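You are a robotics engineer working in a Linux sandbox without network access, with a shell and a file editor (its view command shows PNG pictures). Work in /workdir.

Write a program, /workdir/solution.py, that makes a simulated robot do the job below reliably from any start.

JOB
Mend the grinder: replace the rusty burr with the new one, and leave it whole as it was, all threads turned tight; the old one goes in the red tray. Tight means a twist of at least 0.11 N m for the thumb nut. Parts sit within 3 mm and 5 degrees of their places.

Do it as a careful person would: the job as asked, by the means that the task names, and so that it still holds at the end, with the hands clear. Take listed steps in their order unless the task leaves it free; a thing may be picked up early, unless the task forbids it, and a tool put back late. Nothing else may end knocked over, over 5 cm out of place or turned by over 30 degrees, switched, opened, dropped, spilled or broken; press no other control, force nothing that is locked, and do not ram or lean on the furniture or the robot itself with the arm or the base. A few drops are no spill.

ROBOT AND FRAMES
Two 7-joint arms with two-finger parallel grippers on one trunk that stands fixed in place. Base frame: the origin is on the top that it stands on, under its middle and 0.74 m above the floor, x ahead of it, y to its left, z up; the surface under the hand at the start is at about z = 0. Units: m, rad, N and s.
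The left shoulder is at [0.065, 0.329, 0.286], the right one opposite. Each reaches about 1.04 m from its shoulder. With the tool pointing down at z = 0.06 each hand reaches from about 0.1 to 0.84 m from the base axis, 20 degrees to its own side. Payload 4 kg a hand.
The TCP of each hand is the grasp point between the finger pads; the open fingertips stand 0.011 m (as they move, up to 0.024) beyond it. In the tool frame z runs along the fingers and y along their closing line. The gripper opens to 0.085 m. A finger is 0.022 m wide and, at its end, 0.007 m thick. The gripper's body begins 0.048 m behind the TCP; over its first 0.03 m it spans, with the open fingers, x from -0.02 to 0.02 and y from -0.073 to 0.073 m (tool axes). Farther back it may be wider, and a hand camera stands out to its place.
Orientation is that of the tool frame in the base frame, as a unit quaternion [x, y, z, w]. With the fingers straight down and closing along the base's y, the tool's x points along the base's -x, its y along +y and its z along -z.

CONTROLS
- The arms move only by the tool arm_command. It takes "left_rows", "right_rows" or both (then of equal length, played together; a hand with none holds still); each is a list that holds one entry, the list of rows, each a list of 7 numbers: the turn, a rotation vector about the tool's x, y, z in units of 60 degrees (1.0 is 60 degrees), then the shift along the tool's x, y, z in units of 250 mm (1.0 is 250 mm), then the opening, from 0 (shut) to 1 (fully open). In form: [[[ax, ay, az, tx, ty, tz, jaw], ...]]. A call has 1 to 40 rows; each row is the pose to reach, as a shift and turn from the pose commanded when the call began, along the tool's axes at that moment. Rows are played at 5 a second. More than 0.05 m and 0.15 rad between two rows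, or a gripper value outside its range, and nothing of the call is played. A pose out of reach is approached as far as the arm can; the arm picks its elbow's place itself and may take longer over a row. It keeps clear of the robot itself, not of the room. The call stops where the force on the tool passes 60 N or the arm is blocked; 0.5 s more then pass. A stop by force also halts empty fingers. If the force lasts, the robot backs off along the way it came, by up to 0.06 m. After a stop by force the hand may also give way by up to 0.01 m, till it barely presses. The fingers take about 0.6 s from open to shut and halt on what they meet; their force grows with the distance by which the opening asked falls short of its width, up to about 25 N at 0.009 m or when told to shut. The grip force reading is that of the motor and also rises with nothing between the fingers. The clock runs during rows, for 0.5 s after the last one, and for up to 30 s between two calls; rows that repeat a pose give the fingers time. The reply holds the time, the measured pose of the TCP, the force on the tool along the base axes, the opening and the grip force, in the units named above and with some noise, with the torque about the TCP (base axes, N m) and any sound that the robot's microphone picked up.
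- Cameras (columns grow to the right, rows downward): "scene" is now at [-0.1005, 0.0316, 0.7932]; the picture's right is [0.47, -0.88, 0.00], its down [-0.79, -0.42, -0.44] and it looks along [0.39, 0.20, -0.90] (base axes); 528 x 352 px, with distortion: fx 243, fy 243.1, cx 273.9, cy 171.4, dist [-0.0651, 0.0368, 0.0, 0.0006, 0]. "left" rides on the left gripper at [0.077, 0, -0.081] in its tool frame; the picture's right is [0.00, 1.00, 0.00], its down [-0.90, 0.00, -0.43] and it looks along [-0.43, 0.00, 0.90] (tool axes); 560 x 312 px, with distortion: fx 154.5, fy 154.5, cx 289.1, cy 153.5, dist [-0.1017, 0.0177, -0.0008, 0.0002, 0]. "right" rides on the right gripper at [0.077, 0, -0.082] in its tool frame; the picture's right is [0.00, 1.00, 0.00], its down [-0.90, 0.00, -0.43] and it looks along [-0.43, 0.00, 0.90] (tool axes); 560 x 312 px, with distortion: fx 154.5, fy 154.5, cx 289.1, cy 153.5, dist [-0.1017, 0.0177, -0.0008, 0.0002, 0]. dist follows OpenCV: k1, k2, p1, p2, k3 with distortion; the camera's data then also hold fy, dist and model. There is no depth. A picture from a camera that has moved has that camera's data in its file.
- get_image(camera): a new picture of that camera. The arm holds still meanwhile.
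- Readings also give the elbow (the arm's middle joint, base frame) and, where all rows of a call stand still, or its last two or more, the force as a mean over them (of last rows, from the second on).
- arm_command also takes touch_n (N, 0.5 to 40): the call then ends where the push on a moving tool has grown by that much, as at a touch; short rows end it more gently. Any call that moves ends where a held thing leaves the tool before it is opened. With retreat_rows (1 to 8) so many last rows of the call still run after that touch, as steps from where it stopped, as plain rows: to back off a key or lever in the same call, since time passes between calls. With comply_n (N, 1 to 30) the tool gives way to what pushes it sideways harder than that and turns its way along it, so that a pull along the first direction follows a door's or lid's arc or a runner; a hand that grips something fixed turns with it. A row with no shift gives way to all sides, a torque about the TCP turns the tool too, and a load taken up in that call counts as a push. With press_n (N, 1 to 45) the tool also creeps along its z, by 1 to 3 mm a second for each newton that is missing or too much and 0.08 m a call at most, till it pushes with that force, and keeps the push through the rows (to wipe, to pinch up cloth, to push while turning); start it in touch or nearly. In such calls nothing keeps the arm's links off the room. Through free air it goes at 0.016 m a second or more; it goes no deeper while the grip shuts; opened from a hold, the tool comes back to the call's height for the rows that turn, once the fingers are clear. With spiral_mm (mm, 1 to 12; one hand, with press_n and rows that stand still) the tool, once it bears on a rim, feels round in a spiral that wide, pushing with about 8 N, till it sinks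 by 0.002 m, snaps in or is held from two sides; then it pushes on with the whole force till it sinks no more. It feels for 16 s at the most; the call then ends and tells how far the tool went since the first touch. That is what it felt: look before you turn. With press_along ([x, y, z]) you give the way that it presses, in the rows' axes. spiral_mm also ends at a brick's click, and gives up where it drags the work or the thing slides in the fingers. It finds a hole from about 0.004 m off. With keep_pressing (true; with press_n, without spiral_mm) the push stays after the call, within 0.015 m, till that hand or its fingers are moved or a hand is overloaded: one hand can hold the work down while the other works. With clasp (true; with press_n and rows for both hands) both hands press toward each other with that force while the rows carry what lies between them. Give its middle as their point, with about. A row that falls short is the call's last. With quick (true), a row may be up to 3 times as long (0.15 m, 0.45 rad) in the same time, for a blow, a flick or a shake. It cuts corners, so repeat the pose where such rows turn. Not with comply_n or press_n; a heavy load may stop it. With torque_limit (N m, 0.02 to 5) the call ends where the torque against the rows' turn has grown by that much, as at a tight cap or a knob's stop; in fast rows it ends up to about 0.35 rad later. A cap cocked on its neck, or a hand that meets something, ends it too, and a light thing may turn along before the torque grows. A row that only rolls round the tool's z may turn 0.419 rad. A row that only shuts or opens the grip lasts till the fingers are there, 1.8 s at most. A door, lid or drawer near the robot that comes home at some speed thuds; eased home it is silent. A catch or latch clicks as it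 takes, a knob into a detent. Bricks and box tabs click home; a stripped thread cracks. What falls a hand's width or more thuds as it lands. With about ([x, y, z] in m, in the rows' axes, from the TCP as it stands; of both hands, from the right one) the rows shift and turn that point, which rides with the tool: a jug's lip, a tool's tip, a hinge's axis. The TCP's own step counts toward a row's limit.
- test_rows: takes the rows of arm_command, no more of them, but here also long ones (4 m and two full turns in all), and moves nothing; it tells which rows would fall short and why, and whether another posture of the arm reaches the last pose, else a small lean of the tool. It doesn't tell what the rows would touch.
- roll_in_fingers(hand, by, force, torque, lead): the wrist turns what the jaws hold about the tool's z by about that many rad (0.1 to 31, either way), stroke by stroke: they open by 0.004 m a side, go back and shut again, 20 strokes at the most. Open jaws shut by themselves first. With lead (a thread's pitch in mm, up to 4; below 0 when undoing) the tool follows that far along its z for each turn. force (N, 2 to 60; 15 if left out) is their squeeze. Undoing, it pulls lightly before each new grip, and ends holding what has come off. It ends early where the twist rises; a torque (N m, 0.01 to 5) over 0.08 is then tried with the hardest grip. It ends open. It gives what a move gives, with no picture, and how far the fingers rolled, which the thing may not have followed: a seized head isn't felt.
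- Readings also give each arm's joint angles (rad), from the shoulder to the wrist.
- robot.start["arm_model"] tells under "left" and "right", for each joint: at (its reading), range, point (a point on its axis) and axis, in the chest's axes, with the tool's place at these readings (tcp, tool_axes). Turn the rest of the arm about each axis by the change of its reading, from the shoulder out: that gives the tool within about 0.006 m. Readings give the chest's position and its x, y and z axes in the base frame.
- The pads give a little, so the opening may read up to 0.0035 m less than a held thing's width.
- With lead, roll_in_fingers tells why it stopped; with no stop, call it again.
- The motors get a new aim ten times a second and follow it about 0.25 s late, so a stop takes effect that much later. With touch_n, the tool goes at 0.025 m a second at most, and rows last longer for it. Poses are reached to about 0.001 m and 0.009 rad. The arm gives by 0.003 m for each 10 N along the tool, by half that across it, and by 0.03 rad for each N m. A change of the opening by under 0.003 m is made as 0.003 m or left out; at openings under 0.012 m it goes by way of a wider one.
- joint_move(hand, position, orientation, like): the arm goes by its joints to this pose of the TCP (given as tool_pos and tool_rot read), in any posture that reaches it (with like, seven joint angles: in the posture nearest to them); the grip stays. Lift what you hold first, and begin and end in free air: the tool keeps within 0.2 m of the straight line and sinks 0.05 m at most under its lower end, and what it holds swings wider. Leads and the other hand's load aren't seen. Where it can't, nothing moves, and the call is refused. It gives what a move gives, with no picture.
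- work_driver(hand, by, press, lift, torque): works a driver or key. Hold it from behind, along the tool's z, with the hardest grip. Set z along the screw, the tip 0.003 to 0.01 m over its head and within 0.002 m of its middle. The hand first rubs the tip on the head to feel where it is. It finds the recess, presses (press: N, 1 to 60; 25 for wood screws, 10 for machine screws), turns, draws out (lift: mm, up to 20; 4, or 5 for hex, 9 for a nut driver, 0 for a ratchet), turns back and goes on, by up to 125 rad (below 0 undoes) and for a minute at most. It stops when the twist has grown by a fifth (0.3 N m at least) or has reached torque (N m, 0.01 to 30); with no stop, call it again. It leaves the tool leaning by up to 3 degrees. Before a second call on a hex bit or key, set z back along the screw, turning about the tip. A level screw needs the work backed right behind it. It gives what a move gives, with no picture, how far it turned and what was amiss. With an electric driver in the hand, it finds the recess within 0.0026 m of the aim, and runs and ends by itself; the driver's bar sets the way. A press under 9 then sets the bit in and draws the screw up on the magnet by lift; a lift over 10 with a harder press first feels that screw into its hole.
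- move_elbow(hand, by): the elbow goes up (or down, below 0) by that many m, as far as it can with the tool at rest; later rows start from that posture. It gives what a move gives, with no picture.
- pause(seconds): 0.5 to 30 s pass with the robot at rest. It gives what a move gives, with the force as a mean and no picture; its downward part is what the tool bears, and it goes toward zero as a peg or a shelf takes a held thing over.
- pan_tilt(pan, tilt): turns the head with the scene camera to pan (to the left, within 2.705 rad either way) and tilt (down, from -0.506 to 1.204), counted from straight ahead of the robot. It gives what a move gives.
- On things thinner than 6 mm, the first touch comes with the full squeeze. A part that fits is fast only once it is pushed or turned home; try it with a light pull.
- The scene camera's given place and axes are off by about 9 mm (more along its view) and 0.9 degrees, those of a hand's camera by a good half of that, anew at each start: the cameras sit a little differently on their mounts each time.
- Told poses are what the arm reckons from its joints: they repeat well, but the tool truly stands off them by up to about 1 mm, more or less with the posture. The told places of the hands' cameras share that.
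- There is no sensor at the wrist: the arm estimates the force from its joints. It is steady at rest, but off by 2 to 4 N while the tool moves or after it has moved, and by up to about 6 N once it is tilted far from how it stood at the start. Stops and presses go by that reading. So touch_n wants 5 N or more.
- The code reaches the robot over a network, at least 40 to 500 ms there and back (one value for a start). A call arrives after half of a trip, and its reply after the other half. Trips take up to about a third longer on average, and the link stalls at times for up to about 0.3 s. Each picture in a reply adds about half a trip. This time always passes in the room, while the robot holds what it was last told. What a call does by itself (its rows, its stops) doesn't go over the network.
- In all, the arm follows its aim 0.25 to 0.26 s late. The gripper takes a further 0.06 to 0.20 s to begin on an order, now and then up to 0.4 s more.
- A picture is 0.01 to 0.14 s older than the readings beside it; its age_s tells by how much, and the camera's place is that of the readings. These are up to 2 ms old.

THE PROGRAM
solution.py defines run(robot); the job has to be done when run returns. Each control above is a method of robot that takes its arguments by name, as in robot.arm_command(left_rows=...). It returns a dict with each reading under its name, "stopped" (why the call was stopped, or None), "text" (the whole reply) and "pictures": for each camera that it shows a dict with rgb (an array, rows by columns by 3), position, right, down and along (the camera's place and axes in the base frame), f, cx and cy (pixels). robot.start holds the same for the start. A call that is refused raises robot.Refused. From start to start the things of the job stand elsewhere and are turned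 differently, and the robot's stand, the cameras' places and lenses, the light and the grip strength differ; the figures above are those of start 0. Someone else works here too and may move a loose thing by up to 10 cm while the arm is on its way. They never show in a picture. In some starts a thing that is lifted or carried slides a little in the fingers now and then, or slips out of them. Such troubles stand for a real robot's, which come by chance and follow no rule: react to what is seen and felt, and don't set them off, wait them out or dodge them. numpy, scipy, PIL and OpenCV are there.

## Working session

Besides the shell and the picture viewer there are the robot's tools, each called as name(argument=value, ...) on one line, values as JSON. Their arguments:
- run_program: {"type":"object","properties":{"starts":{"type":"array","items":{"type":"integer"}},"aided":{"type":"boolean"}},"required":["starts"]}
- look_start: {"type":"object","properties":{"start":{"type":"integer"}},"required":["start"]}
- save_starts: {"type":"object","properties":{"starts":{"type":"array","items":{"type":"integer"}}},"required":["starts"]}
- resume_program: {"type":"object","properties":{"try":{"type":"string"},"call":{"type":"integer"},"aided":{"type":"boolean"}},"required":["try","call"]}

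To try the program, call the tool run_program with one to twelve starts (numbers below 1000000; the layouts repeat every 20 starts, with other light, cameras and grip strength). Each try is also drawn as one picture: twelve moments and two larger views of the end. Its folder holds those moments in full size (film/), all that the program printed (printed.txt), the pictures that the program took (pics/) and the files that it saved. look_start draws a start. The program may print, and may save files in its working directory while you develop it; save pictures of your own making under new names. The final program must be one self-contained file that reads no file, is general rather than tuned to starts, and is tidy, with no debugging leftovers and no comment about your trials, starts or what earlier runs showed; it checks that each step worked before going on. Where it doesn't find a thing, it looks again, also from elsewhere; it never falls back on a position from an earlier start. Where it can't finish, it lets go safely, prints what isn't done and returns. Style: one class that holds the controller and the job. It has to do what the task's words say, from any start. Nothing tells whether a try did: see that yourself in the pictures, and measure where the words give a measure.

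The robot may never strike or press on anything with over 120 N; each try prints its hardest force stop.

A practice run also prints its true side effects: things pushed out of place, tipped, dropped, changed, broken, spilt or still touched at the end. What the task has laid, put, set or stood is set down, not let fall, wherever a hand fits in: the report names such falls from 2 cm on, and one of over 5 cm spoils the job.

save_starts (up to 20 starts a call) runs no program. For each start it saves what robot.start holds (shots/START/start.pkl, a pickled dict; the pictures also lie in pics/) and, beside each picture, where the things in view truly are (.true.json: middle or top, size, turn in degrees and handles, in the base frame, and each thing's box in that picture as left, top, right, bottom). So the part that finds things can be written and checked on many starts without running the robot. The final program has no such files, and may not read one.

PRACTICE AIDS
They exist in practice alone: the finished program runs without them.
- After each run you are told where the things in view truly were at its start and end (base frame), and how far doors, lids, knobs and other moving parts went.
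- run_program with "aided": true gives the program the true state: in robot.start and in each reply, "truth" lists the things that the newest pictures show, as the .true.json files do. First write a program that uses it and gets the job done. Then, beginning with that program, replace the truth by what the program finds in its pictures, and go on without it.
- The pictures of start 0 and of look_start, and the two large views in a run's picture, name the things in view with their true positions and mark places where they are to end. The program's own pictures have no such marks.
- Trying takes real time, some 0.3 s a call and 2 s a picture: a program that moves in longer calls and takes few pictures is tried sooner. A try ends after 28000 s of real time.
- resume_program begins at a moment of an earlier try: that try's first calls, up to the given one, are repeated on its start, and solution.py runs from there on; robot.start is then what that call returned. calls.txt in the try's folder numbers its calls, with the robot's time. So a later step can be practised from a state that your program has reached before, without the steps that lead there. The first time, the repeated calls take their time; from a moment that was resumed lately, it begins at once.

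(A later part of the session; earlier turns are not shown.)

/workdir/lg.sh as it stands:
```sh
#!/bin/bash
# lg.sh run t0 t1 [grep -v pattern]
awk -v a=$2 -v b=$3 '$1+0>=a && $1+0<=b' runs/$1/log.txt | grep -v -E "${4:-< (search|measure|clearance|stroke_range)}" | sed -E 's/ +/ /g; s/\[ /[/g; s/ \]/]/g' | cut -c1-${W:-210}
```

```bash
cd /workdir; W=200 ./lg.sh 029_start43 255 470 "< (search|measure|clearance|stroke_range|lower)|  look |@.* ok " | head -120
```

```text
 261.6 < seize True
 261.6 < take_upright True
 261.6 > pull_off (hopper) 
 263.3 @ [0.4593 -0.0264 0.1684 3.6781 0.0014] NO F [-0.2 0.4 -1.6] gap 0.0000 q [0.66 0.58 0.01 1.52 -0.01 1.03 -0.1] goal [0.4593 -0.0264 0.2243 3.6783 0.] stopped in row 5 (right hand): the held th
 263.3 > recover (hopper) 
 266.4 > locate_mill (hopper) 
 268.3 MILL [0.4383 0.0102 0.6869] err mm [-0.7 0.2] deg 0.4
 268.3 < shows_on_mill True
 268.3 > grasp (hopper) 
 268.3 > take_upright (hopper) 
 268.3 > locate_mill (hopper) 
 270.6 MILL [0.4382 0.0105 0.6874] err mm [-0.8 0.5] deg 0.4
 273.6 > seize (hopper, [0.4603 -0.0267 0.1505 3.678 0.], [0.4603 -0.0267 0.1355 3.678 0.]) 
 280.4 < seize True
 280.4 < take_upright True
 280.4 > pull_off (hopper) 
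 284.5 > lay_aside (hopper) 
 284.5 < free_spot ([0.36 -0.15 3.2904], 3.2904)
 287.4 INHAND hopper ahead 0.1 aside 0.9 foot -1.9 tilt 1 gap 0.0035 
 287.4 < is_bare True
 287.4 > set_down (hopper, [0.36 -0.15 3.2904], 0.0000, 3.2904) 
 292.0 @ [0.3665 -0.1933 0.0617 3.2858 0.0058] NO F [0.5 -1.1 0.9] gap 0.0035 q [0.49 0.5 0.09 2.21 -0.1 0.44 -0.17] goal [0.3664 -0.1927 0.0535 3.2904 0.] stopped in row 2 (right hand): the force on 
 293.0 @ [0.3666 -0.193 0.0617 3.2918 0.004] NO F [0.9 -0.9 0.2] gap 0.0035 q [0.49 0.5 0.09 2.21 -0.1 0.44 -0.17] goal [0.3664 -0.1927 0.0535 3.2904 0.] stopped in row 1 (right hand): the force on th
 293.0 < land 0.0042
 295.1 done hopper lay_aside
 295.1 > shift (ring burr, lay_aside) 
 295.1 > grasp (ring burr) 
 295.1 > take_upright (ring burr) 
 295.1 > locate_mill (ring burr) 
 297.6 MILL [0.438 0.0102 0.6865] err mm [-1. 0.2] deg 0.3
 299.0 > seize (ring burr, [0.434 0.0104 0.114 3.0785 0.5236], [0.434 0.0104 0.099 3.0785 0.5236]) 
 306.9 < seize True
 306.9 < take_upright True
 306.9 > pull_off (ring burr) 
 311.5 > lay_aside (ring burr) 
 311.5 < free_spot ([0.28 0.11 3.4489], 3.4489)
 311.5 unpoised at 4 of 10 [0.316 0.058 0.227 3.2902 0.5236] 1.5
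 311.5 > swing_to ([0.2276 0.0934 0.167 3.4489 0.5236]) 
 312.9 @ [0.4339 0.0103 0.2678 3.08 0.5244] NO F [0.1 2.2 0.6] gap 0.0272 q [1.31 0.34 0.41 1.74 0.42 0.84 -1.25] goal [0.4339 0.0108 0.267 3.0785 0.5236] stopped in row 2 (right hand): the held thing
 314.8 < joint_move True
 314.8 @ [0.2267 0.0929 0.2669 3.4489 0.5236] NO F [0.5 0.7 -0.4] gap 0.0000 q [1.51 0.26 -0.01 1.84 0.62 0.95 -1.56] goal [0.2276 0.0934 0.267 3.4489 0.5236] 
 314.8 > recover (ring burr) 
 316.9 > grasp (ring burr) 
 316.9 > hunt (ring burr) 
 316.9 > look_down ([0.2267 0.0929], 0.2600) 
 318.5 IDENT ring burr near [0.227 0.093 0.] 0.52 [0.273 0.251 4.555] z0.000 t90 ; 0.38 [0.269 0.248 0.] z0.000 t0 ; 0.33 [0.271 0.247 0.] z0.000 t180 TRUE ([0.438, 0.01, 0.074], 0, 41.0, [0.062, 0.08
 318.5 > look_down ([0.3999 0.1929], 0.2600) 
 321.2 IDENT ring burr near [0.4 0.193 0.] 0.46 [0.368 -0.02 2.251] z0.000 t90 ; 0.40 [0.394 0.039 3.979] z0.062 t90 ; 0.33 [0.373 -0.008 0.] z0.000 t0 TRUE ([0.438, 0.01, 0.074], 0, 41.0, [0.062, 0.0
 321.2 > look_down ([0.2267 0.2929], 0.2600) 
 325.9 IDENT ring burr near [0.227 0.293 0.] 0.61 [0.297 0.386 4.555] z0.000 t90 ; 0.46 [0.272 0.24 2.985] z0.000 t90 ; 0.40 [0.274 0.257 0.] z0.000 t0 TRUE ([0.438, 0.01, 0.074], 0, 41.0, [0.062, 0.0
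 325.9 > look_down ([0.2826 0.3883 0.0252], 0.1100) 
 328.7 IDENT ring burr near [0.286 0.388 0.025] 0.54 [0.297 0.38 4.555] z0.000 t90 ; 0.52 [0.296 0.38 4.555] z0.000 t90 ; 0.39 [0.282 0.304 4.555] z0.000 t90 TRUE ([0.438, 0.01, 0.074], 0, 41.0, [0.06
 328.7 HUNT ring burr [0.297 0.38 4.555] 0.0 tilt 90 true ([0.438, 0.01, 0.074], 0)
 328.7 > set_right (ring burr) 
 328.7 PINCH 1 19.7 [0.2847 0.3762 0.0385 4.5553 0.4] lean 0.40 w 0.023
 332.8 > seize (ring burr, [0.2823 0.3608 0.0754 4.5553 0.4], [0.2847 0.3762 0.0385 4.5553 0.4]) 
 334.1 @ [0.2822 0.3605 0.218 4.5502 0.405] NO F [-1. -1.4 0.2] gap 0.0435 q [1.11 0.82 -0.28 1.02 0.19 0.92 0.07] goal [0.2823 0.3608 0.0754 4.5553 0.4] stopped in row 1 (right hand): the force on th
 335.4 @ [0.2825 0.361 0.2181 4.5538 0.406] NO F [-1.9 -1.6 0.2] gap 0.0432 q [1.1 0.82 -0.28 1.02 0.19 0.93 0.07] goal [0.2823 0.3608 0.0754 4.5553 0.4] stopped in row 1 (right hand): the force on th
 335.4 < seize False
 336.1 > hunt (ring burr) 
 336.1 > look_down ([0.297 0.38], 0.2600) 
 338.9 MOVED mill leaflet [0.471 0.292 -0.011] [0.472 0.307 -0.014]
 338.9 IDENT ring burr near [0.297 0.38 0.] 0.49 [0.274 0.28 6.074] z0.000 t90 ; 0.39 [0.27 0.279 0.] z0.000 t0 ; 0.38 [0.306 0.357 3.194] z0.000 t90 TRUE ([0.438, 0.01, 0.074], 0, 41.0, [0.062, 0.085
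 338.9 > look_down ([0.4702 0.48], 0.2600) 
 342.3 IDENT ring burr near [0.47 0.48 0.] 0.38 [0.273 0.416 4.922] z0.000 t90 ; 0.36 [0.477 0.326 5.969] z0.000 t90 ; 0.29 [0.736 0.389 5.864] z0.000 t90 TRUE ([0.438, 0.01, 0.074], 0, 41.0, [0.062, 
 342.3 > look_down ([0.297 0.58], 0.2600) 
 345.1 @ [0.291 0.3904 0.2778 4.6501 0.5226] NO F [3.1 -2.4 17.2] gap 0.0472 q [1.06 0.81 -0.35 0.91 0.16 0.95 0.21] goal [0.2863 0.3897 0.26 4.6565 0.5] right joints allow a turn about the tool's z o
 345.1 > swing_to ([0.2863 0.3897 0.26 4.6565 0.5]) 
 346.8 @ [0.2881 0.3911 0.3464 4.6596 0.4969] NO F [-2. 0.3 -1.] gap 0.0531 q [1.09 0.83 -0.36 0.62 0.14 1.24 0.23] goal [0.291 0.3904 0.365 4.6501 0.5226] right joints allow a turn about the tool's z
 348.4 < joint_move True
 349.6 @ [0.2934 0.3905 0.2781 4.6476 0.5272] NO F [3.5 -0.7 14.8] gap 0.0472 q [1.18 0.78 -0.04 0.92 -0.14 0.93 0.36] goal [0.2863 0.3897 0.26 4.6565 0.5] right joints allow a turn about the tool's z
 349.6 > swing_to ([0.2863 0.3897 0.26 4.6565 0.5]) 
 350.9 @ [0.2884 0.3915 0.3462 4.6569 0.5001] NO F [0. -1.1 -0.4] gap 0.0429 q [1.18 0.81 -0.04 0.63 -0.14 1.23 0.32] goal [0.2934 0.3905 0.365 4.6476 0.5272] right joints allow a turn about the tool'
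 351.7 < joint_move True
 352.9 @ [0.2928 0.3904 0.2786 4.6479 0.5258] NO F [4.4 -2. 15.6] gap 0.0467 q [1.18 0.78 -0.05 0.92 -0.12 0.94 0.35] goal [0.2863 0.3897 0.26 4.6565 0.5] right joints allow a turn about the tool's z 
 352.9 > swing_to ([0.2863 0.3897 0.26 4.6565 0.5]) 
 354.1 @ [0.2883 0.3913 0.3449 4.6531 0.4988] NO F [-1.2 -0.4 -1.1] gap 0.0432 q [1.18 0.81 -0.05 0.64 -0.12 1.22 0.31] goal [0.2928 0.3904 0.365 4.6479 0.5258] right joints allow a turn about the too
 354.9 < joint_move True
 356.1 @ [0.293 0.3906 0.2782 4.6458 0.529] NO F [3.9 -0.9 14.9] gap 0.0467 q [1.19 0.78 -0.03 0.93 -0.14 0.93 0.36] goal [0.2863 0.3897 0.26 4.6565 0.5] right joints allow a turn about the tool's z o
 356.1 > swing_to ([0.2863 0.3897 0.26 4.6565 0.5]) 
 357.4 @ [0.2877 0.392 0.3463 4.6541 0.5001] NO F [-0.9 -0.7 0.] gap 0.0435 q [1.18 0.81 -0.04 0.63 -0.14 1.23 0.32] goal [0.293 0.3906 0.365 4.6458 0.529] right joints allow a turn about the tool's z
 358.2 < joint_move True
 358.2 > look_down ([0.1238 0.48], 0.2600) 
 360.4 MOVED mill leaflet [0.472 0.307 -0.014] [0.468 0.304 -0.015]
 360.4 IDENT ring burr near [0.124 0.48 0.] 0.32 [0.315 0.427 3.194] z0.000 t90 ; 0.30 [0.137 0.479 5.393] z0.000 t90 ; 0.30 [0.137 0.479 5.341] z0.000 t90 TRUE None
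 360.4 > look_down ([0.1238 0.28], 0.2600) 
 364.7 IDENT ring burr near [0.124 0.28 0.] 0.49 [0.267 0.277 4.451] z0.000 t90 ; 0.39 [0.265 0.273 0.] z0.000 t0 ; 0.35 [0.265 0.273 0.] z0.000 t180 TRUE None
 364.7 > look_down ([0.297 0.18], 0.2600) 
 367.6 IDENT ring burr near [0.297 0.18 0.] 0.45 [0.27 0.28 4.555] z0.000 t90 ; 0.35 [0.264 0.281 0.] z0.000 t0 ; 0.34 [0.479 0.226 5.917] z0.000 t90 TRUE ([0.438, 0.01, 0.074], 0, 41.0, [0.062, 0.085
 367.6 > look_down ([0.4702 0.28], 0.2600) 
 369.7 IDENT ring burr near [0.47 0.28 0.] 0.43 [0.621 0.191 5.917] z0.000 t90 ; 0.42 [0.273 0.262 3.246] z0.000 t90 ; 0.33 [0.486 0.226 5.969] z0.000 t90 TRUE ([0.438, 0.01, 0.074], 0, 41.0, [0.062, 
 369.7 IDENT ring burr near [0.297 0.38 0.] 0.45 [0.304 0.352 4.084] z0.000 t90 ; 0.45 [0.286 0.273 4.136] z0.000 t90 ; 0.42 [0.282 0.275 0.] z0.000 t0 TRUE ([0.438, 0.01, 0.074], 0, 41.0, [0.062, 0.0
 369.7 > look_down ([0.2707 0.2654 0.0252], 0.1100) 
 374.9 IDENT ring burr near [0.271 0.269 0.025] 0.45 [0.27 0.26 3.194] z0.000 t90 ; 0.44 [0.271 0.26 3.194] z0.000 t90 ; 0.33 [0.268 0.276 0.] z0.000 t0 TRUE ([0.438, 0.01, 0.074], 0, 41.0, [0.062, 0.
 374.9 > look_down ([0.2915 0.3608 0.0252], 0.1100) 
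 380.0 IDENT ring burr near [0.294 0.359 0.025] 0.48 [0.272 0.284 6.021] z0.000 t90 ; 0.37 [0.301 0.349 4.346] z0.000 t90 ; 0.30 [0.267 0.28 0.] z0.000 t0 TRUE ([0.438, 0.01, 0.074], 0, 41.0, [0.062, 
 380.0 > look_down ([0.6151 0.1765 0.0252], 0.1100) 
 380.0 unpoised at 0 of 22 [0.2098 0.267 0.1464 3.9882 0.5] 0.9
 380.0 > swing_to ([0.4971 0.1344 0.11 3.4839 0.5]) 
 386.2 < joint_move True
 388.3 IDENT ring burr near [0.616 0.18 0.025] 0.41 [0.621 0.188 5.969] z0.000 t90 ; 0.35 [0.595 0.195 6.021] z0.000 t90 ; 0.23 [0.63 0.185 0.] z0.000 t0 TRUE ([0.438, 0.01, 0.074], 0, 41.0, [0.062, 0
 388.3 > look_down ([0.4234 0.5382 0.0252], 0.1100) 
 393.3 @ [0.391 0.3712 0.2408 4.5161 0.5279] NO F [-1.1 -2.8 2.9] gap 0.0464 q [0.92 0.88 -0.39 0.89 0.21 0.89 0.19] goal [0.39 0.3705 0.215 4.5157 0.5] stopped in row 17 (right hand): the force on th
 394.8 > look_down ([0.258 0.4126 0.0252], 0.1100) 
 398.7 MOVED mill leaflet [0.468 0.304 -0.015] [0.485 0.327 -0.007]
 398.7 IDENT ring burr near [0.261 0.413 0.025] 0.44 [0.296 0.334 4.555] z0.000 t90 ; 0.26 [0.29 0.339 0.] z0.000 t0 ; 0.24 [0.173 0.456 0.] z0.000 t0 TRUE ([0.438, 0.01, 0.074], 0, 41.0, [0.062, 0.08
 398.7 > look_down ([0.4719 0.3119 0.0252], 0.1100) 
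 403.8 IDENT ring burr near [0.473 0.315 0.025] 0.31 [0.444 0.261 6.178] z0.000 t90 ; 0.24 [0.48 0.333 6.021] z0.000 t90 ; 0.22 [0.433 0.259 0.] z0.000 t0 TRUE ([0.438, 0.01, 0.074], 0, 41.0, [0.062, 
 403.8 HUNT ring burr [0.27 0.26 3.194] 0.0 tilt 90 true ([0.438, 0.01, 0.074], 0)
 403.8 > set_right (ring burr) 
 403.8 PINCH 7 11.9 [0.2695 0.2712 0.0397 6.3355 0.] lean 0.00 w 0.023
 409.7 > seize (ring burr, [0.2695 0.2712 0.0797 6.3355 0.], [0.2695 0.2712 0.0397 6.3355 0.]) 
 415.5 @ [0.2692 0.2699 0.0995 6.3332 0.0042] NO F [0.9 -0.6 -0.5] gap 0.0432 q [1.01 1.04 -0.57 0.96 0.51 1.27 1.69] goal [0.2695 0.2712 0.0797 6.3355 0.] stopped in row 4 (right hand): the force on 
 416.7 @ [0.2689 0.2712 0.0978 6.3332 -0.0019] NO F [0.5 -2.5 0.5] gap 0.0435 q [1.02 1.04 -0.57 0.98 0.52 1.25 1.68] goal [0.2695 0.2712 0.0797 6.3355 0.] stopped in row 1 (right hand): the force on 
 416.7 < seize False
 418.7 > hunt (ring burr) 
 418.7 > look_down ([0.2701 0.2597], 0.2600) 
 421.7 IDENT ring burr near [0.27 0.26 0.] 0.56 [0.139 0.045 4.608] z0.004 t90 ; 0.52 [0.289 0.282 4.555] z0.000 t90 ; 0.40 [0.288 0.278 4.555] z0.000 t90 TRUE ([0.438, 0.01, 0.074], 0, 41.0, [0.062, 
 421.7 > look_down ([0.1239 0.047 0.0292], 0.1140) 
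 426.5 IDENT ring burr near [0.127 0.047 0.029] 0.21 [0.054 0.011 4.555] z0.000 t90 ; 0.13 [0.118 0.049 0.] z0.000 t180 ; 0.12 [0.115 0.053 0.] z0.000 t0 TRUE ([0.438, 0.01, 0.074], 0, 41.0, [0.062, 0
```

```bash
cd /workdir; wc -l main.py; ls; sed -n 1,380p main.py
```

```text
1543 main.py
all23.pkl
an.py
c1.py
col.py
crop.py
dbg.py
dbg2.py
drops.pkl
e1.py
e10.py
e11.py
e2.py
e3.py
e30.py
e31.py
e32.py
e33.py
e34.py
e35.py
e4.py
e5.py
e6.py
e7.py
e8.py
e9.py
ed.py
ed1.py
ed2.py
ed3.py
ed4.py
ed5.py
ed6.py
ed7.py
f1.txt
f2.txt
fb.py
fit.py
id23.pkl
kin.py
lg.sh
lib.py
m1.py
m1.txt
m2.py
m2.txt
m3.py
main.py
main_v1.py
main_v2.py
main_v3.py
main_v4.py
main_v5.py
maps.py
mk.sh
mk23.py
mkx2.py
mont.py
ov.py
p.out
pics
pl.py
pr.py
prof.py
runs
s.png
s1.py
sh23.py
sh24.py
shots
solution.py
start0
t1.py
t10.py
t11.py
t12.py
t2.py
t2b.py
t3.py
t4.py
t5.py
t6.py
t7.py
t8.py
t9.py
tab.py
tab.txt
tp.py
vis.py
x1.py
x2.py
"""Mends a hand coffee grinder: takes it apart, swaps the cone burr and builds it up again.

A thing's pose is (x, y, yaw). A loose part also has z, the height of what it lies on, and a tilt
about its own x, which is None while unknown; a part on the spindle has no pose.
A stance of the hand is (x, y, z, yaw, lean): the TCP, the heading of the side that faces away
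from the hand's camera, and how far the hand leans that way.
"""
import contextlib
import itertools
import math
from types import SimpleNamespace as Record

import cv2
import numpy as np
from numpy.lib.stride_tricks import sliding_window_view
from scipy import ndimage, optimize
from scipy.spatial.transform import Rotation

UP = np.array([0.0, 0.0, 1.0])


def heading(angle):
    """Level unit vectors."""
    return np.stack([np.cos(angle), np.sin(angle), np.zeros(np.shape(angle))], -1)


def wrap(angle, period=math.tau):
    return (angle + period / 2) % period - period / 2


def dot(a, b):
    return np.sum(a * b, -1)


def norm(a):
    return np.linalg.norm(a, axis=-1)


def rotation(vector):
    return Rotation.from_rotvec(vector).as_matrix()


def rise(height):
    """An upward step of a stance."""
    return np.array([0.0, 0.0, height, 0.0, 0.0])


def at_height(stance, z):
    return np.r_[stance[:2], z, stance[3:]]


def tool_axes(stance):
    yaw, lean = stance[..., 3], stance[..., 4:]
    y = heading(yaw + math.pi / 2)
    z = -np.sin(lean) * heading(yaw) - np.cos(lean) * UP
    return np.stack([np.cross(y, z), y, z], -1)


def circle(radius, z, count=24, x=0.0, gap=0.0):
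    """Points with outward normals, less an opening toward +x; a negative radius faces inward."""
    normals = heading(gap + (np.arange(count) + 0.5) * (math.tau - 2 * gap) / count)
    return radius * normals + [x, 0.0, z], normals


def sides(half_width, z, along, headings):
    """Points with outward normals on straight edges that face the given headings."""
    angles = np.repeat(headings, len(along))
    shifts = np.tile(along, len(headings))[:, None] * heading(angles + math.pi / 2)
    return half_width * heading(angles) + shifts + z * UP, heading(angles)


def corners(half_width, z, count):
    """The edges of a square near its corners."""
    along = np.linspace(0.034, 0.058, count)
    return sides(half_width, z, np.r_[-along, along], np.arange(4) * math.pi / 2)


def shank(half_width, z, count):
    """The two edges of the crank's arm."""
    points, normals = sides(half_width, z, np.linspace(-0.022, 0.022, count),
                            [math.pi / 2, -math.pi / 2])
    return points + [0.042, 0.0, 0.0], normals


def turned(*profile, x=0.0):
    """Points on a convex body of revolution, from pairs of radius and height in mm."""
    return np.concatenate([circle(radius / 1000, z / 1000, 20, x)[0] for radius, z in profile])


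# Colour classes. A palette row holds log R/G, log B/G and log brightness, less the table's.
TABLE, PALE, WOOD, RED, BLUE, BRASS, BLACK, UNSEEN = range(8)
PALETTE = np.float32([
    (TABLE, 0, 0, 0), (TABLE, 0.02, -0.03, -0.7), (TABLE, 0.04, 0.02, 0.3),
    (PALE, 0.22, 0.08, 0.45), (PALE, 0.22, 0.06, -0.25), (BLACK, 0.25, 0, -1.35),
    (WOOD, 0.58, -0.25, -0.6), (WOOD, 0.5, -0.2, -0.1), (RED, 1.05, 0, -0.6),
    (BLUE, -0.06, 0.42, -0.4), (BRASS, 0.45, -0.8, -0.1), (BRASS, 0.36, -0.5, 0.3)])
GROUND, GREY, RUST = (TABLE, BLUE, RED), (PALE, BLACK), (WOOD, RED)

# Colour channels that fall from the inside of an outline to its outside.
REDDER, YELLOWER, GREYER, BRIGHTER = np.float32(
    [(1, -1, 0), (1, 0, -1), (0.6, -1, 0.4), (0.7, 0.3, 0)])


def other_than(*kinds):
    return [kind for kind in range(UNSEEN) if kind not in kinds]


# A thing is searched by its marks (where which colours show) and measured by its outlines.
MILL_MARKS = [(circle(0.005, 0.163), [BRASS]), (circle(0.033, 0.12), GREY),
              (circle(0.058, 0.03), [WOOD]), (circle(0.14, 0.03), GROUND)]
BOX_MARKS = [(corners(0.059, 0.062, 5), [WOOD]), (corners(0.067, 0.062, 5), other_than(WOOD))]
BOX_OUTLINE = (corners(0.063, 0.062, 18), REDDER)
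MILL_OUTLINES = [BOX_OUTLINE, (circle(0.0455, 0.122, 140), -YELLOWER),
                 (circle(0.0133, 0.164, 70), YELLOWER)]
TRAY_MARKS = {colour: [(circle(0.056, 0.01), [colour]), (circle(0.035, 0.005), [colour]),
                       (circle(0.098, 0.01), [TABLE])] for colour in (RED, BLUE)}
RIM_MARKS = [(corners(0.061, 0.025, 5), RUST), (corners(0.069, 0.025, 5), other_than(RED))]

# Parts, top down. seat: height of the foot when built in. hold, ahead, aside, lean: the grip,
# from the foot's middle. The low parts are taken with a lean so that the palm clears the spindle.
# A fallen part rests at one of its tilts, in degrees, and is known by its solids (colours and
# convex pieces), or by its looks at that tilt. It falls back on its foot from the tilt "settle".
# A pinch has a point (x, z), a width and the angles to the part's axis from which the fingers can
# come. A cross grip, at one tilt, has a point and a width; it only serves to move the part.
PART = dict(ahead=0.0, aside=0.0, lean=0.0, middle=0.0, play=0.003, pinch_play=0.009,
            tilts=[0], looks={}, settle=15, cross={})
BURR = dict(seat=0.062, radius=0.021, hold=0.05, opening=0.034, width=0.0179, ahead=0.006,
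            lean=math.radians(30), tilts=[0, 109], settle=39, pinches=[(0, 0.032, 0.018, 0, 140)],
            cross={109: [(0, 0.018, 0.036)]})
CONE, STEM = turned((20.5, 0), (20.5, 2), (9, 22)), turned((9, 22), (9, 36))
FUNNEL, COLLAR = turned((28, 12), (45, 39), (45, 45)), turned((28, 0), (28, 12))
SLEEVE = turned((25.5, 0), (25.5, 23))
ARM = np.array(list(itertools.product((0.01, 0.091), (-0.0065, 0.0065), (0.001, 0.004))))
PARTS = [
    dict(name="thumb nut", seat=0.148, radius=0.014, hold=0.027, opening=0.038, width=0.0265,
         play=0.002, pinch_play=0.002,
         marks=[(circle(0.0105, 0.016), [BRASS]), (circle(0.004, 0.019), [BRASS, PALE]),
                (circle(0.0175, 0.014), other_than(BRASS))],
         outlines=[(circle(0.0133, 0.016, 70), YELLOWER)],
         solids=[([BRASS], turned((13.5, 5.5), (13.5, 16), (7, 19)), turned((9, 0), (9, 5)))],
         tilts=[0, 90], settle=20,
         pinches=[(0, 0.0115, 0.0265, 0, 210)], cross={90: [(0, 0.0095, 0.019)]}),
    dict(name="crank", seat=0.136, radius=0.056, hold=0.026, opening=0.04, width=0.0232,
         middle=0.0425, play=0.0016,
         marks=[(circle(0.009, 0.012), GREY), (shank(0.003, 0.01, 8), GREY),
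                (circle(0.008, 0.024, x=0.084), RUST), (shank(0.011, 0.01, 8), GROUND),
                (circle(0.016, 0.012, gap=1.0), GROUND)],
         outlines=[(circle(0.012, 0.012, 70, gap=1.0), GREYER), (shank(0.007, 0.01, 20), GREYER),
                   (circle(0.013, 0.022, 40, x=0.084), REDDER)],
         solids=[([WOOD], turned((6, 12), (12, 19), (12, 29), (8, 34), x=0.084),
                  turned((5, 4), (6, 12), x=0.084)), (GREY, turned((12, 0), (12, 11)), ARM)],
         tilts=[0, 74, -74, 147, -147, 180], pinches=[(0.084, 0.025, 0.024, 0, 125)],
         cross={180: [(0.084, 0.025, 0.024)]}),
    dict(name="cover", seat=0.113, radius=0.046, hold=0.036, opening=0.04, width=0.0237,
         marks=[(circle(0.042, 0.009), GREY), (circle(0.022, 0.009), GREY),
                (circle(0.05, 0.009), other_than(*GREY))],
         outlines=[(circle(0.0455, 0.009, 140), GREYER)],
         solids=[(GREY, turned((41, 0), (45.5, 6), (45.5, 9)), turned((12, 9), (12, 23)))],
         pinches=[(0, 0.022, 0.024, 0, 30)]),
    dict(name="hopper", seat=0.074, radius=0.046, hold=0.0615, opening=0.018, width=0.0045,
         aside=0.0432,
         marks=[(circle(0.042, 0.045), [BRASS, WOOD]), (circle(0.03, 0.03), [BRASS]),
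                (circle(0.05, 0.045), other_than(BRASS))],
         outlines=[(circle(0.045, 0.045, 140), YELLOWER)],
         solids=[([BRASS, WOOD], FUNNEL, COLLAR)], tilts=[0, 68, 180],
         looks={180: [([BRASS, WOOD], COLLAR), ([], FUNNEL), ([], turned((22, -1)))]},
         pinches=[(0.0432, 0.048, 0.005, 0, 70), (-0.0432, 0.048, 0.005, 0, 70), (0, 0.001, 0.056, 80, 210)]),
    dict(name="ring burr", seat=0.062, radius=0.026, hold=0.037, opening=0.066, width=0.0509,
         ahead=0.004, lean=math.radians(30), play=0.002, pinch_play=0.002,
         marks=[(circle(0.0225, 0.023), [PALE]), (circle(0.03, 0.023), other_than(PALE)),
                (circle(0.011, 0.023), other_than(PALE))],
         outlines=[(circle(0.0255, 0.023, 100), GREYER), (circle(-0.0195, 0.023, 80), BRIGHTER)],
         solids=[([PALE], turned((25.5, 23))), ([], SLEEVE), ([], turned((19.5, 24)))],
         looks={90: [([PALE], SLEEVE)],
                180: [([PALE], turned((25.3, 0))), ([], SLEEVE), ([], turned((22, -1))),
                      ([], turned((14.4, -2)))]},
         tilts=[0, 90, 180], settle=30,
         pinches=[(0, 0.0115, 0.0505, 0, 210)], cross={90: [(0, 0.0115, 0.023)]}),
    dict(BURR, name="rusty burr",
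         marks=[(circle(0.016, 0.005), RUST), (circle(0.011, 0.015), RUST),
                (circle(0.025, 0.005), other_than(*RUST))],
         outlines=[(circle(0.0205, 0.002, 80), REDDER)],
         solids=[([WOOD], CONE, STEM)]),
    dict(BURR, name="new burr",
         marks=[(circle(0.0072, 0.036), [PALE]), (circle(0.002, 0.036), other_than(PALE)),
                (circle(0.028, 0.004), GROUND)],
         outlines=[(circle(0.009, 0.036, 50), BRIGHTER), (circle(-0.0053, 0.036, 30), BRIGHTER)],
         solids=[([PALE], STEM), ([], CONE), ([], turned((20.5, 0))), ([], turned((5.3, 36)))])]

OTHER = {"left": "right", "right": "left"}
JAW_SPAN = 0.085
FINGERTIP = 0.0235     # how far the nearly shut fingers stand beyond the TCP
LEANS = (-0.65, 0.85)  # between these the hand and its camera stay off the table
TRAY_FLOOR, BOX_TOP, COVER_TOP = 0.004, 0.062, 0.122
OVER_MILL = 0.19       # a foot at this height clears the whole grinder
OVER_TABLE = 0.075     # and at this one all that lies on the table
OVER_LEAFLET = 0.3
SPINDLE_TOP = 0.159
SPINDLE_GAP = 0.012    # fingers that shut further than this over the grinder have only its spindle
PITCH = 0.001
MOST_TURNS = 12
ROLL_STEP = 0.25
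MARGIN = 30            # pixels round a picture, for drawings that jut out of it
AWKWARD = 10           # the effort beyond which a stance is out of the question
LIKELY = 0.52          # the score beyond which a patch is taken for a part
TIGHT = 0.25           # N m
MAP_CELL, MAP_CORNER, MAP_SHAPE = 0.01, np.array([-0.3, -0.95]), (150, 190)
MAST = [(0.0, 0.0, 0.065, 0.12), (-0.02, 0.0, 0.035, 0.35), (-0.07, 0.0, 0.05, 1.0)]
# Balls (x, y, z, radius) that wrap the hand, in the tool frame.
HAND_BALLS = np.array([
    (0, 0.025, 0, 0.018), (0, -0.025, 0, 0.018), (0, 0.045, -0.055, 0.03),
    (0, -0.045, -0.055, 0.03), (0.07, 0.025, -0.1, 0.035), (0.07, -0.025, -0.1, 0.035),
    (0, 0, -0.12, 0.045), (0, 0, -0.2, 0.05), (0, 0, -0.3, 0.055)])


class GrinderMender:
    """Finds the things, drives one arm and does the job. A part that is lost raises LookupError."""

    def __init__(self, robot):
        self.robot = robot
        self.reading = robot.start
        self.arms = {hand: self.read_arm(hand) for hand in OTHER}
        self.mounts = {camera: np.zeros(6) for camera in ("scene", "left", "right")}
        self.parts = [Record(**{**PART, **part}, pose=None, z=part["seat"], tilt=0.0, off=0.0, turn=0.0,
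                             hull=np.vstack([piece for solid in part["solids"] for piece in solid[1:]]))
                      for part in PARTS]
        self.nut, self.crank, self.cover, self.hopper, self.ring, self.rusty, self.new = self.parts
        self.hand = self.shoulder = self.held = self.here = self.axes = self.mill = self.nut_top = None
        self.opening = JAW_SPAN
        self.views, self.trays, self.blocked, self.misses, self.snags = [], {}, [], [], np.zeros((0, 3))
        self.free = self.to_leaflet = self.to_wall = None

    # ------------------------------------------------------------------ seeing

    def develop(self, camera, picture):
        """Makes a view of a picture: its colour classes and the camera's corrected place."""
        rgb = picture["rgb"].astype(np.float32)
        soft = cv2.GaussianBlur(rgb, (0, 0), 0.7) + 3
        tone = np.log(np.dstack([soft[..., ::2] / soft[..., 1:2], soft.mean(2)]))
        green = (tone[..., :2].max(2) < -0.02) & (tone[..., :2].mean(2) < -0.12) & (tone[..., 2] > 3.6)
        if green.any():
            tone -= np.median(tone[green], 0)
        apart = (tone[:, :, None] - PALETTE[:, 1:]) * np.float32([1, 1, 0.35])
        kinds = PALETTE[dot(apart, apart).argmin(2), 0].astype(np.uint8)
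        view = Record(camera=camera, picture=picture, rgb=rgb, kinds=kinds, reading=self.reading)
        self.remount(view, self.mounts[camera])
        return view

    def look(self, camera=None):
        camera = camera or self.hand
        return self.develop(camera, self.robot.get_image(camera=camera)["pictures"][camera])

    @staticmethod
    def remount(view, mount):
        """Shifts and turns a view's camera in its own axes."""
        told = np.array([view.picture[key] for key in ("right", "down", "along")], float)
        view.eye = view.picture["position"] + mount[:3] @ told
        view.axes = rotation(mount[3:]) @ told

    @staticmethod
    def project(view, points):
        """Rows and columns at which points show."""
        lens = view.picture
        seen = (points - view.eye) @ view.axes.T
        x, y = (seen[..., k] / np.maximum(seen[..., 2], 1e-3) for k in (0, 1))
        k1, k2, p1, p2, k3 = lens["dist"]
        r2 = x * x + y * y
        scale = 1 + r2 * (k1 + r2 * (k2 + r2 * k3))
        column = lens["cx"] + lens["f"] * (x * scale + 2 * p1 * x * y + p2 * (r2 + 2 * x * x))
        row = lens["cy"] + lens["fy"] * (y * scale + p1 * (r2 + 2 * y * y) + 2 * p2 * x * y)
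        return np.where((r2 < 7) & (seen[..., 2] > 0.01), [row, column], -9.0)

    def sample(self, view, image, points, outside=0.0):
        return ndimage.map_coordinates(image.astype(np.float32), self.project(view, points),
                                       order=1, cval=outside)

    @staticmethod
    def placed(shape, pose, z=0.0):
        turn = rotation(pose[2] * UP)
        return shape[0] @ turn.T + [pose[0], pose[1], z], shape[1] @ turn.T

    def share(self, view, mark, pose, z=0.0):
        """How much of a mark shows its colours."""
        return self.sample(view, np.isin(view.kinds, mark[1]), self.placed(mark[0], pose, z)[0]).mean()

    def search(self, view, marks, near, z=0.0, span=0.15, step=0.0015, turns=(0.0,)):
        """The pose within a span at which the marks fit best, and how well (0 to 1)."""
        size = 2 * round(span / step) + 1
        layers = []
        for (points, _), kinds in marks:
            rim = int(norm(points[:, :2]).max() / step) + 1
            ticks = (np.arange(size + 2 * rim) - size // 2 - rim) * step
            grid = np.meshgrid(near[0] + ticks, near[1] + ticks, z + points[0, 2], indexing="ij")
            layer = self.sample(view, np.isin(view.kinds, kinds), np.concatenate(grid, 2))
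            layers.append((points, rim, cv2.GaussianBlur(layer, (0, 0), 0.8)))
        ticks = (np.arange(size) - size // 2) * step
        nearness = 1 - 0.05 * np.hypot(*np.meshgrid(ticks, ticks)) / span
        best = (np.array(near, float), 0.0)
        for yaw in near[2] + np.asarray(turns):
            score = 1.0
            for points, rim, layer in layers:
                cells = np.rint((points @ rotation(yaw * UP).T)[:, :2] / step).astype(int) + rim
                hits = sum(layer[i:i + size, j:j + size] for i, j in cells)
                score = score * (0.02 + hits / len(cells))
            score = score ** (1 / len(layers)) * nearness
            i, j = np.unravel_index(score.argmax(), score.shape)
            if score[i, j] > best[1]:
                best = (np.array([near[0] + ticks[i], near[1] + ticks[j], yaw]), score[i, j])
        return best

    def edges(self, view, outline, pose, z, reach):
        """Finds an outline's edge within some pixels along each of its normals."""
        points, normals = self.placed(outline[0], pose, z)
        pixel = norm(points.mean(0) - view.eye) / view.picture["f"]
        steps = np.arange(-int(3 * reach) - 6, int(3 * reach) + 7) * pixel / 3
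        probes = points[:, None] + steps[:, None] * normals[:, None]
        profile = self.sample(view, view.rgb @ outline[1], probes, np.nan)
        fall = np.nan_to_num(-3 * ndimage.gaussian_filter1d(profile, 2.0, axis=1, order=1))[:, 5:-5]
        peak = fall[:, 1:-1].argmax(1) + 1
        a, b, c = (fall[np.arange(len(fall)), peak + k] for k in (-1, 0, 1))
        found = (b > a) & (b >= c) & (b > 0)
        shift = steps[5 + peak] + found * pixel / 6 * (a - c) / np.minimum(a - 2 * b + c, -1e-6)
        weight = found * np.minimum(b / max(np.percentile(b, 60), 2), 1) ** 2
        return Record(points=points, normals=normals, shift=shift, weight=weight, pixel=pixel)

    def measure(self, view, outlines, pose, z=0.0, reaches=(3, 2, 1.5)):
        """Lays outlines on their edges: the pose, each one's growth and the share that fits."""
        pose = np.array(pose, float)
        for reach in reaches:
            slopes, shifts, weights = [], [], []
            for k, outline in enumerate(outlines):
                edge = self.edges(view, outline, pose, z, reach)
                slope = np.zeros((len(edge.points), 3 + len(outlines)))
                slope[:, :2] = edge.normals[:, :2]
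                slope[:, 2] = np.cross(edge.points - [*pose[:2], 0], edge.normals)[:, 2]
                slope[:, 3 + k] = 1
                slopes.append(slope / edge.pixel)
                shifts.append(edge.shift / edge.pixel)
                weights.append(edge.weight)
            slope, shift, weight = map(np.concatenate, (slopes, shifts, weights))
            prior = np.diag([1e4, 1e4, 10] + [3e5] * len(outlines))
            change = np.zeros(len(prior))
            for scatter in (2, 1, 0.6, 0.4, 0.4):
                trust = weight / (1 + ((shift - slope @ change) / scatter) ** 2) ** 2
                change = np.linalg.solve((slope.T * trust) @ slope + prior, slope.T @ (trust * shift))
            pose += change[:3]
        return pose, change[3:], np.mean((np.abs(shift - slope @ change) < 0.6) & (weight > 0.1))

    def solve_mount(self, views, poses):
        """Fits the hand camera's mount to views of the whole grinder; tells the misfit in pixels."""
        rays = []
        for view, pose in zip(views, poses):
            for k, outline in enumerate(MILL_OUTLINES):
                own = self.measure(view, [outline], pose)[0]
                edge = self.edges(view, outline, own, 0.0, 1.5)
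                seen = edge.points + edge.shift[:, None] * edge.normals - view.eye
                rays.append((view, k, seen @ view.axes.T, np.sqrt(edge.weight) / edge.pixel))

        def misfits(x):
            terms = [x[:3] / 0.01, x[3:6] / 0.02, x[9:] / 0.0005]
            for view, k, seen, weight in rays:
                self.remount(view, x[:6])
                (points, normals), ray = MILL_OUTLINES[k][0], seen @ view.axes
                hit = view.eye + ray * ((points[:, 2] - view.eye[2]) / ray[:, 2])[:, None]
                hit = (hit - [x[6], x[7], 0]) @ rotation(x[8] * UP)
                off = norm(hit[:, :2]) - norm(points[:, :2]) if k else dot(hit - points, normals)
                terms.append((off - x[9 + k]) * weight)
            return np.concatenate(terms)

        guess = np.r_[self.mounts[self.hand], poses[-1], np.zeros(len(MILL_OUTLINES))]
        fit = optimize.least_squares(misfits, guess, loss="soft_l1", f_scale=0.3, x_scale=0.001)
        return fit.x[:6], fit.x[6:9], np.percentile(np.abs(fit.fun), 75)

    def without_robot(self, view):
        """A view's colour classes, less the fingers and the arms."""
        kinds = view.kinds.copy()
        if view.camera != "scene":
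            kinds[int(view.picture["cy"]) + 15:] = UNSEEN
        for hand, arm in self.arms.items():
            tcp, axes = self.tool_pose(hand, view.reading)
```

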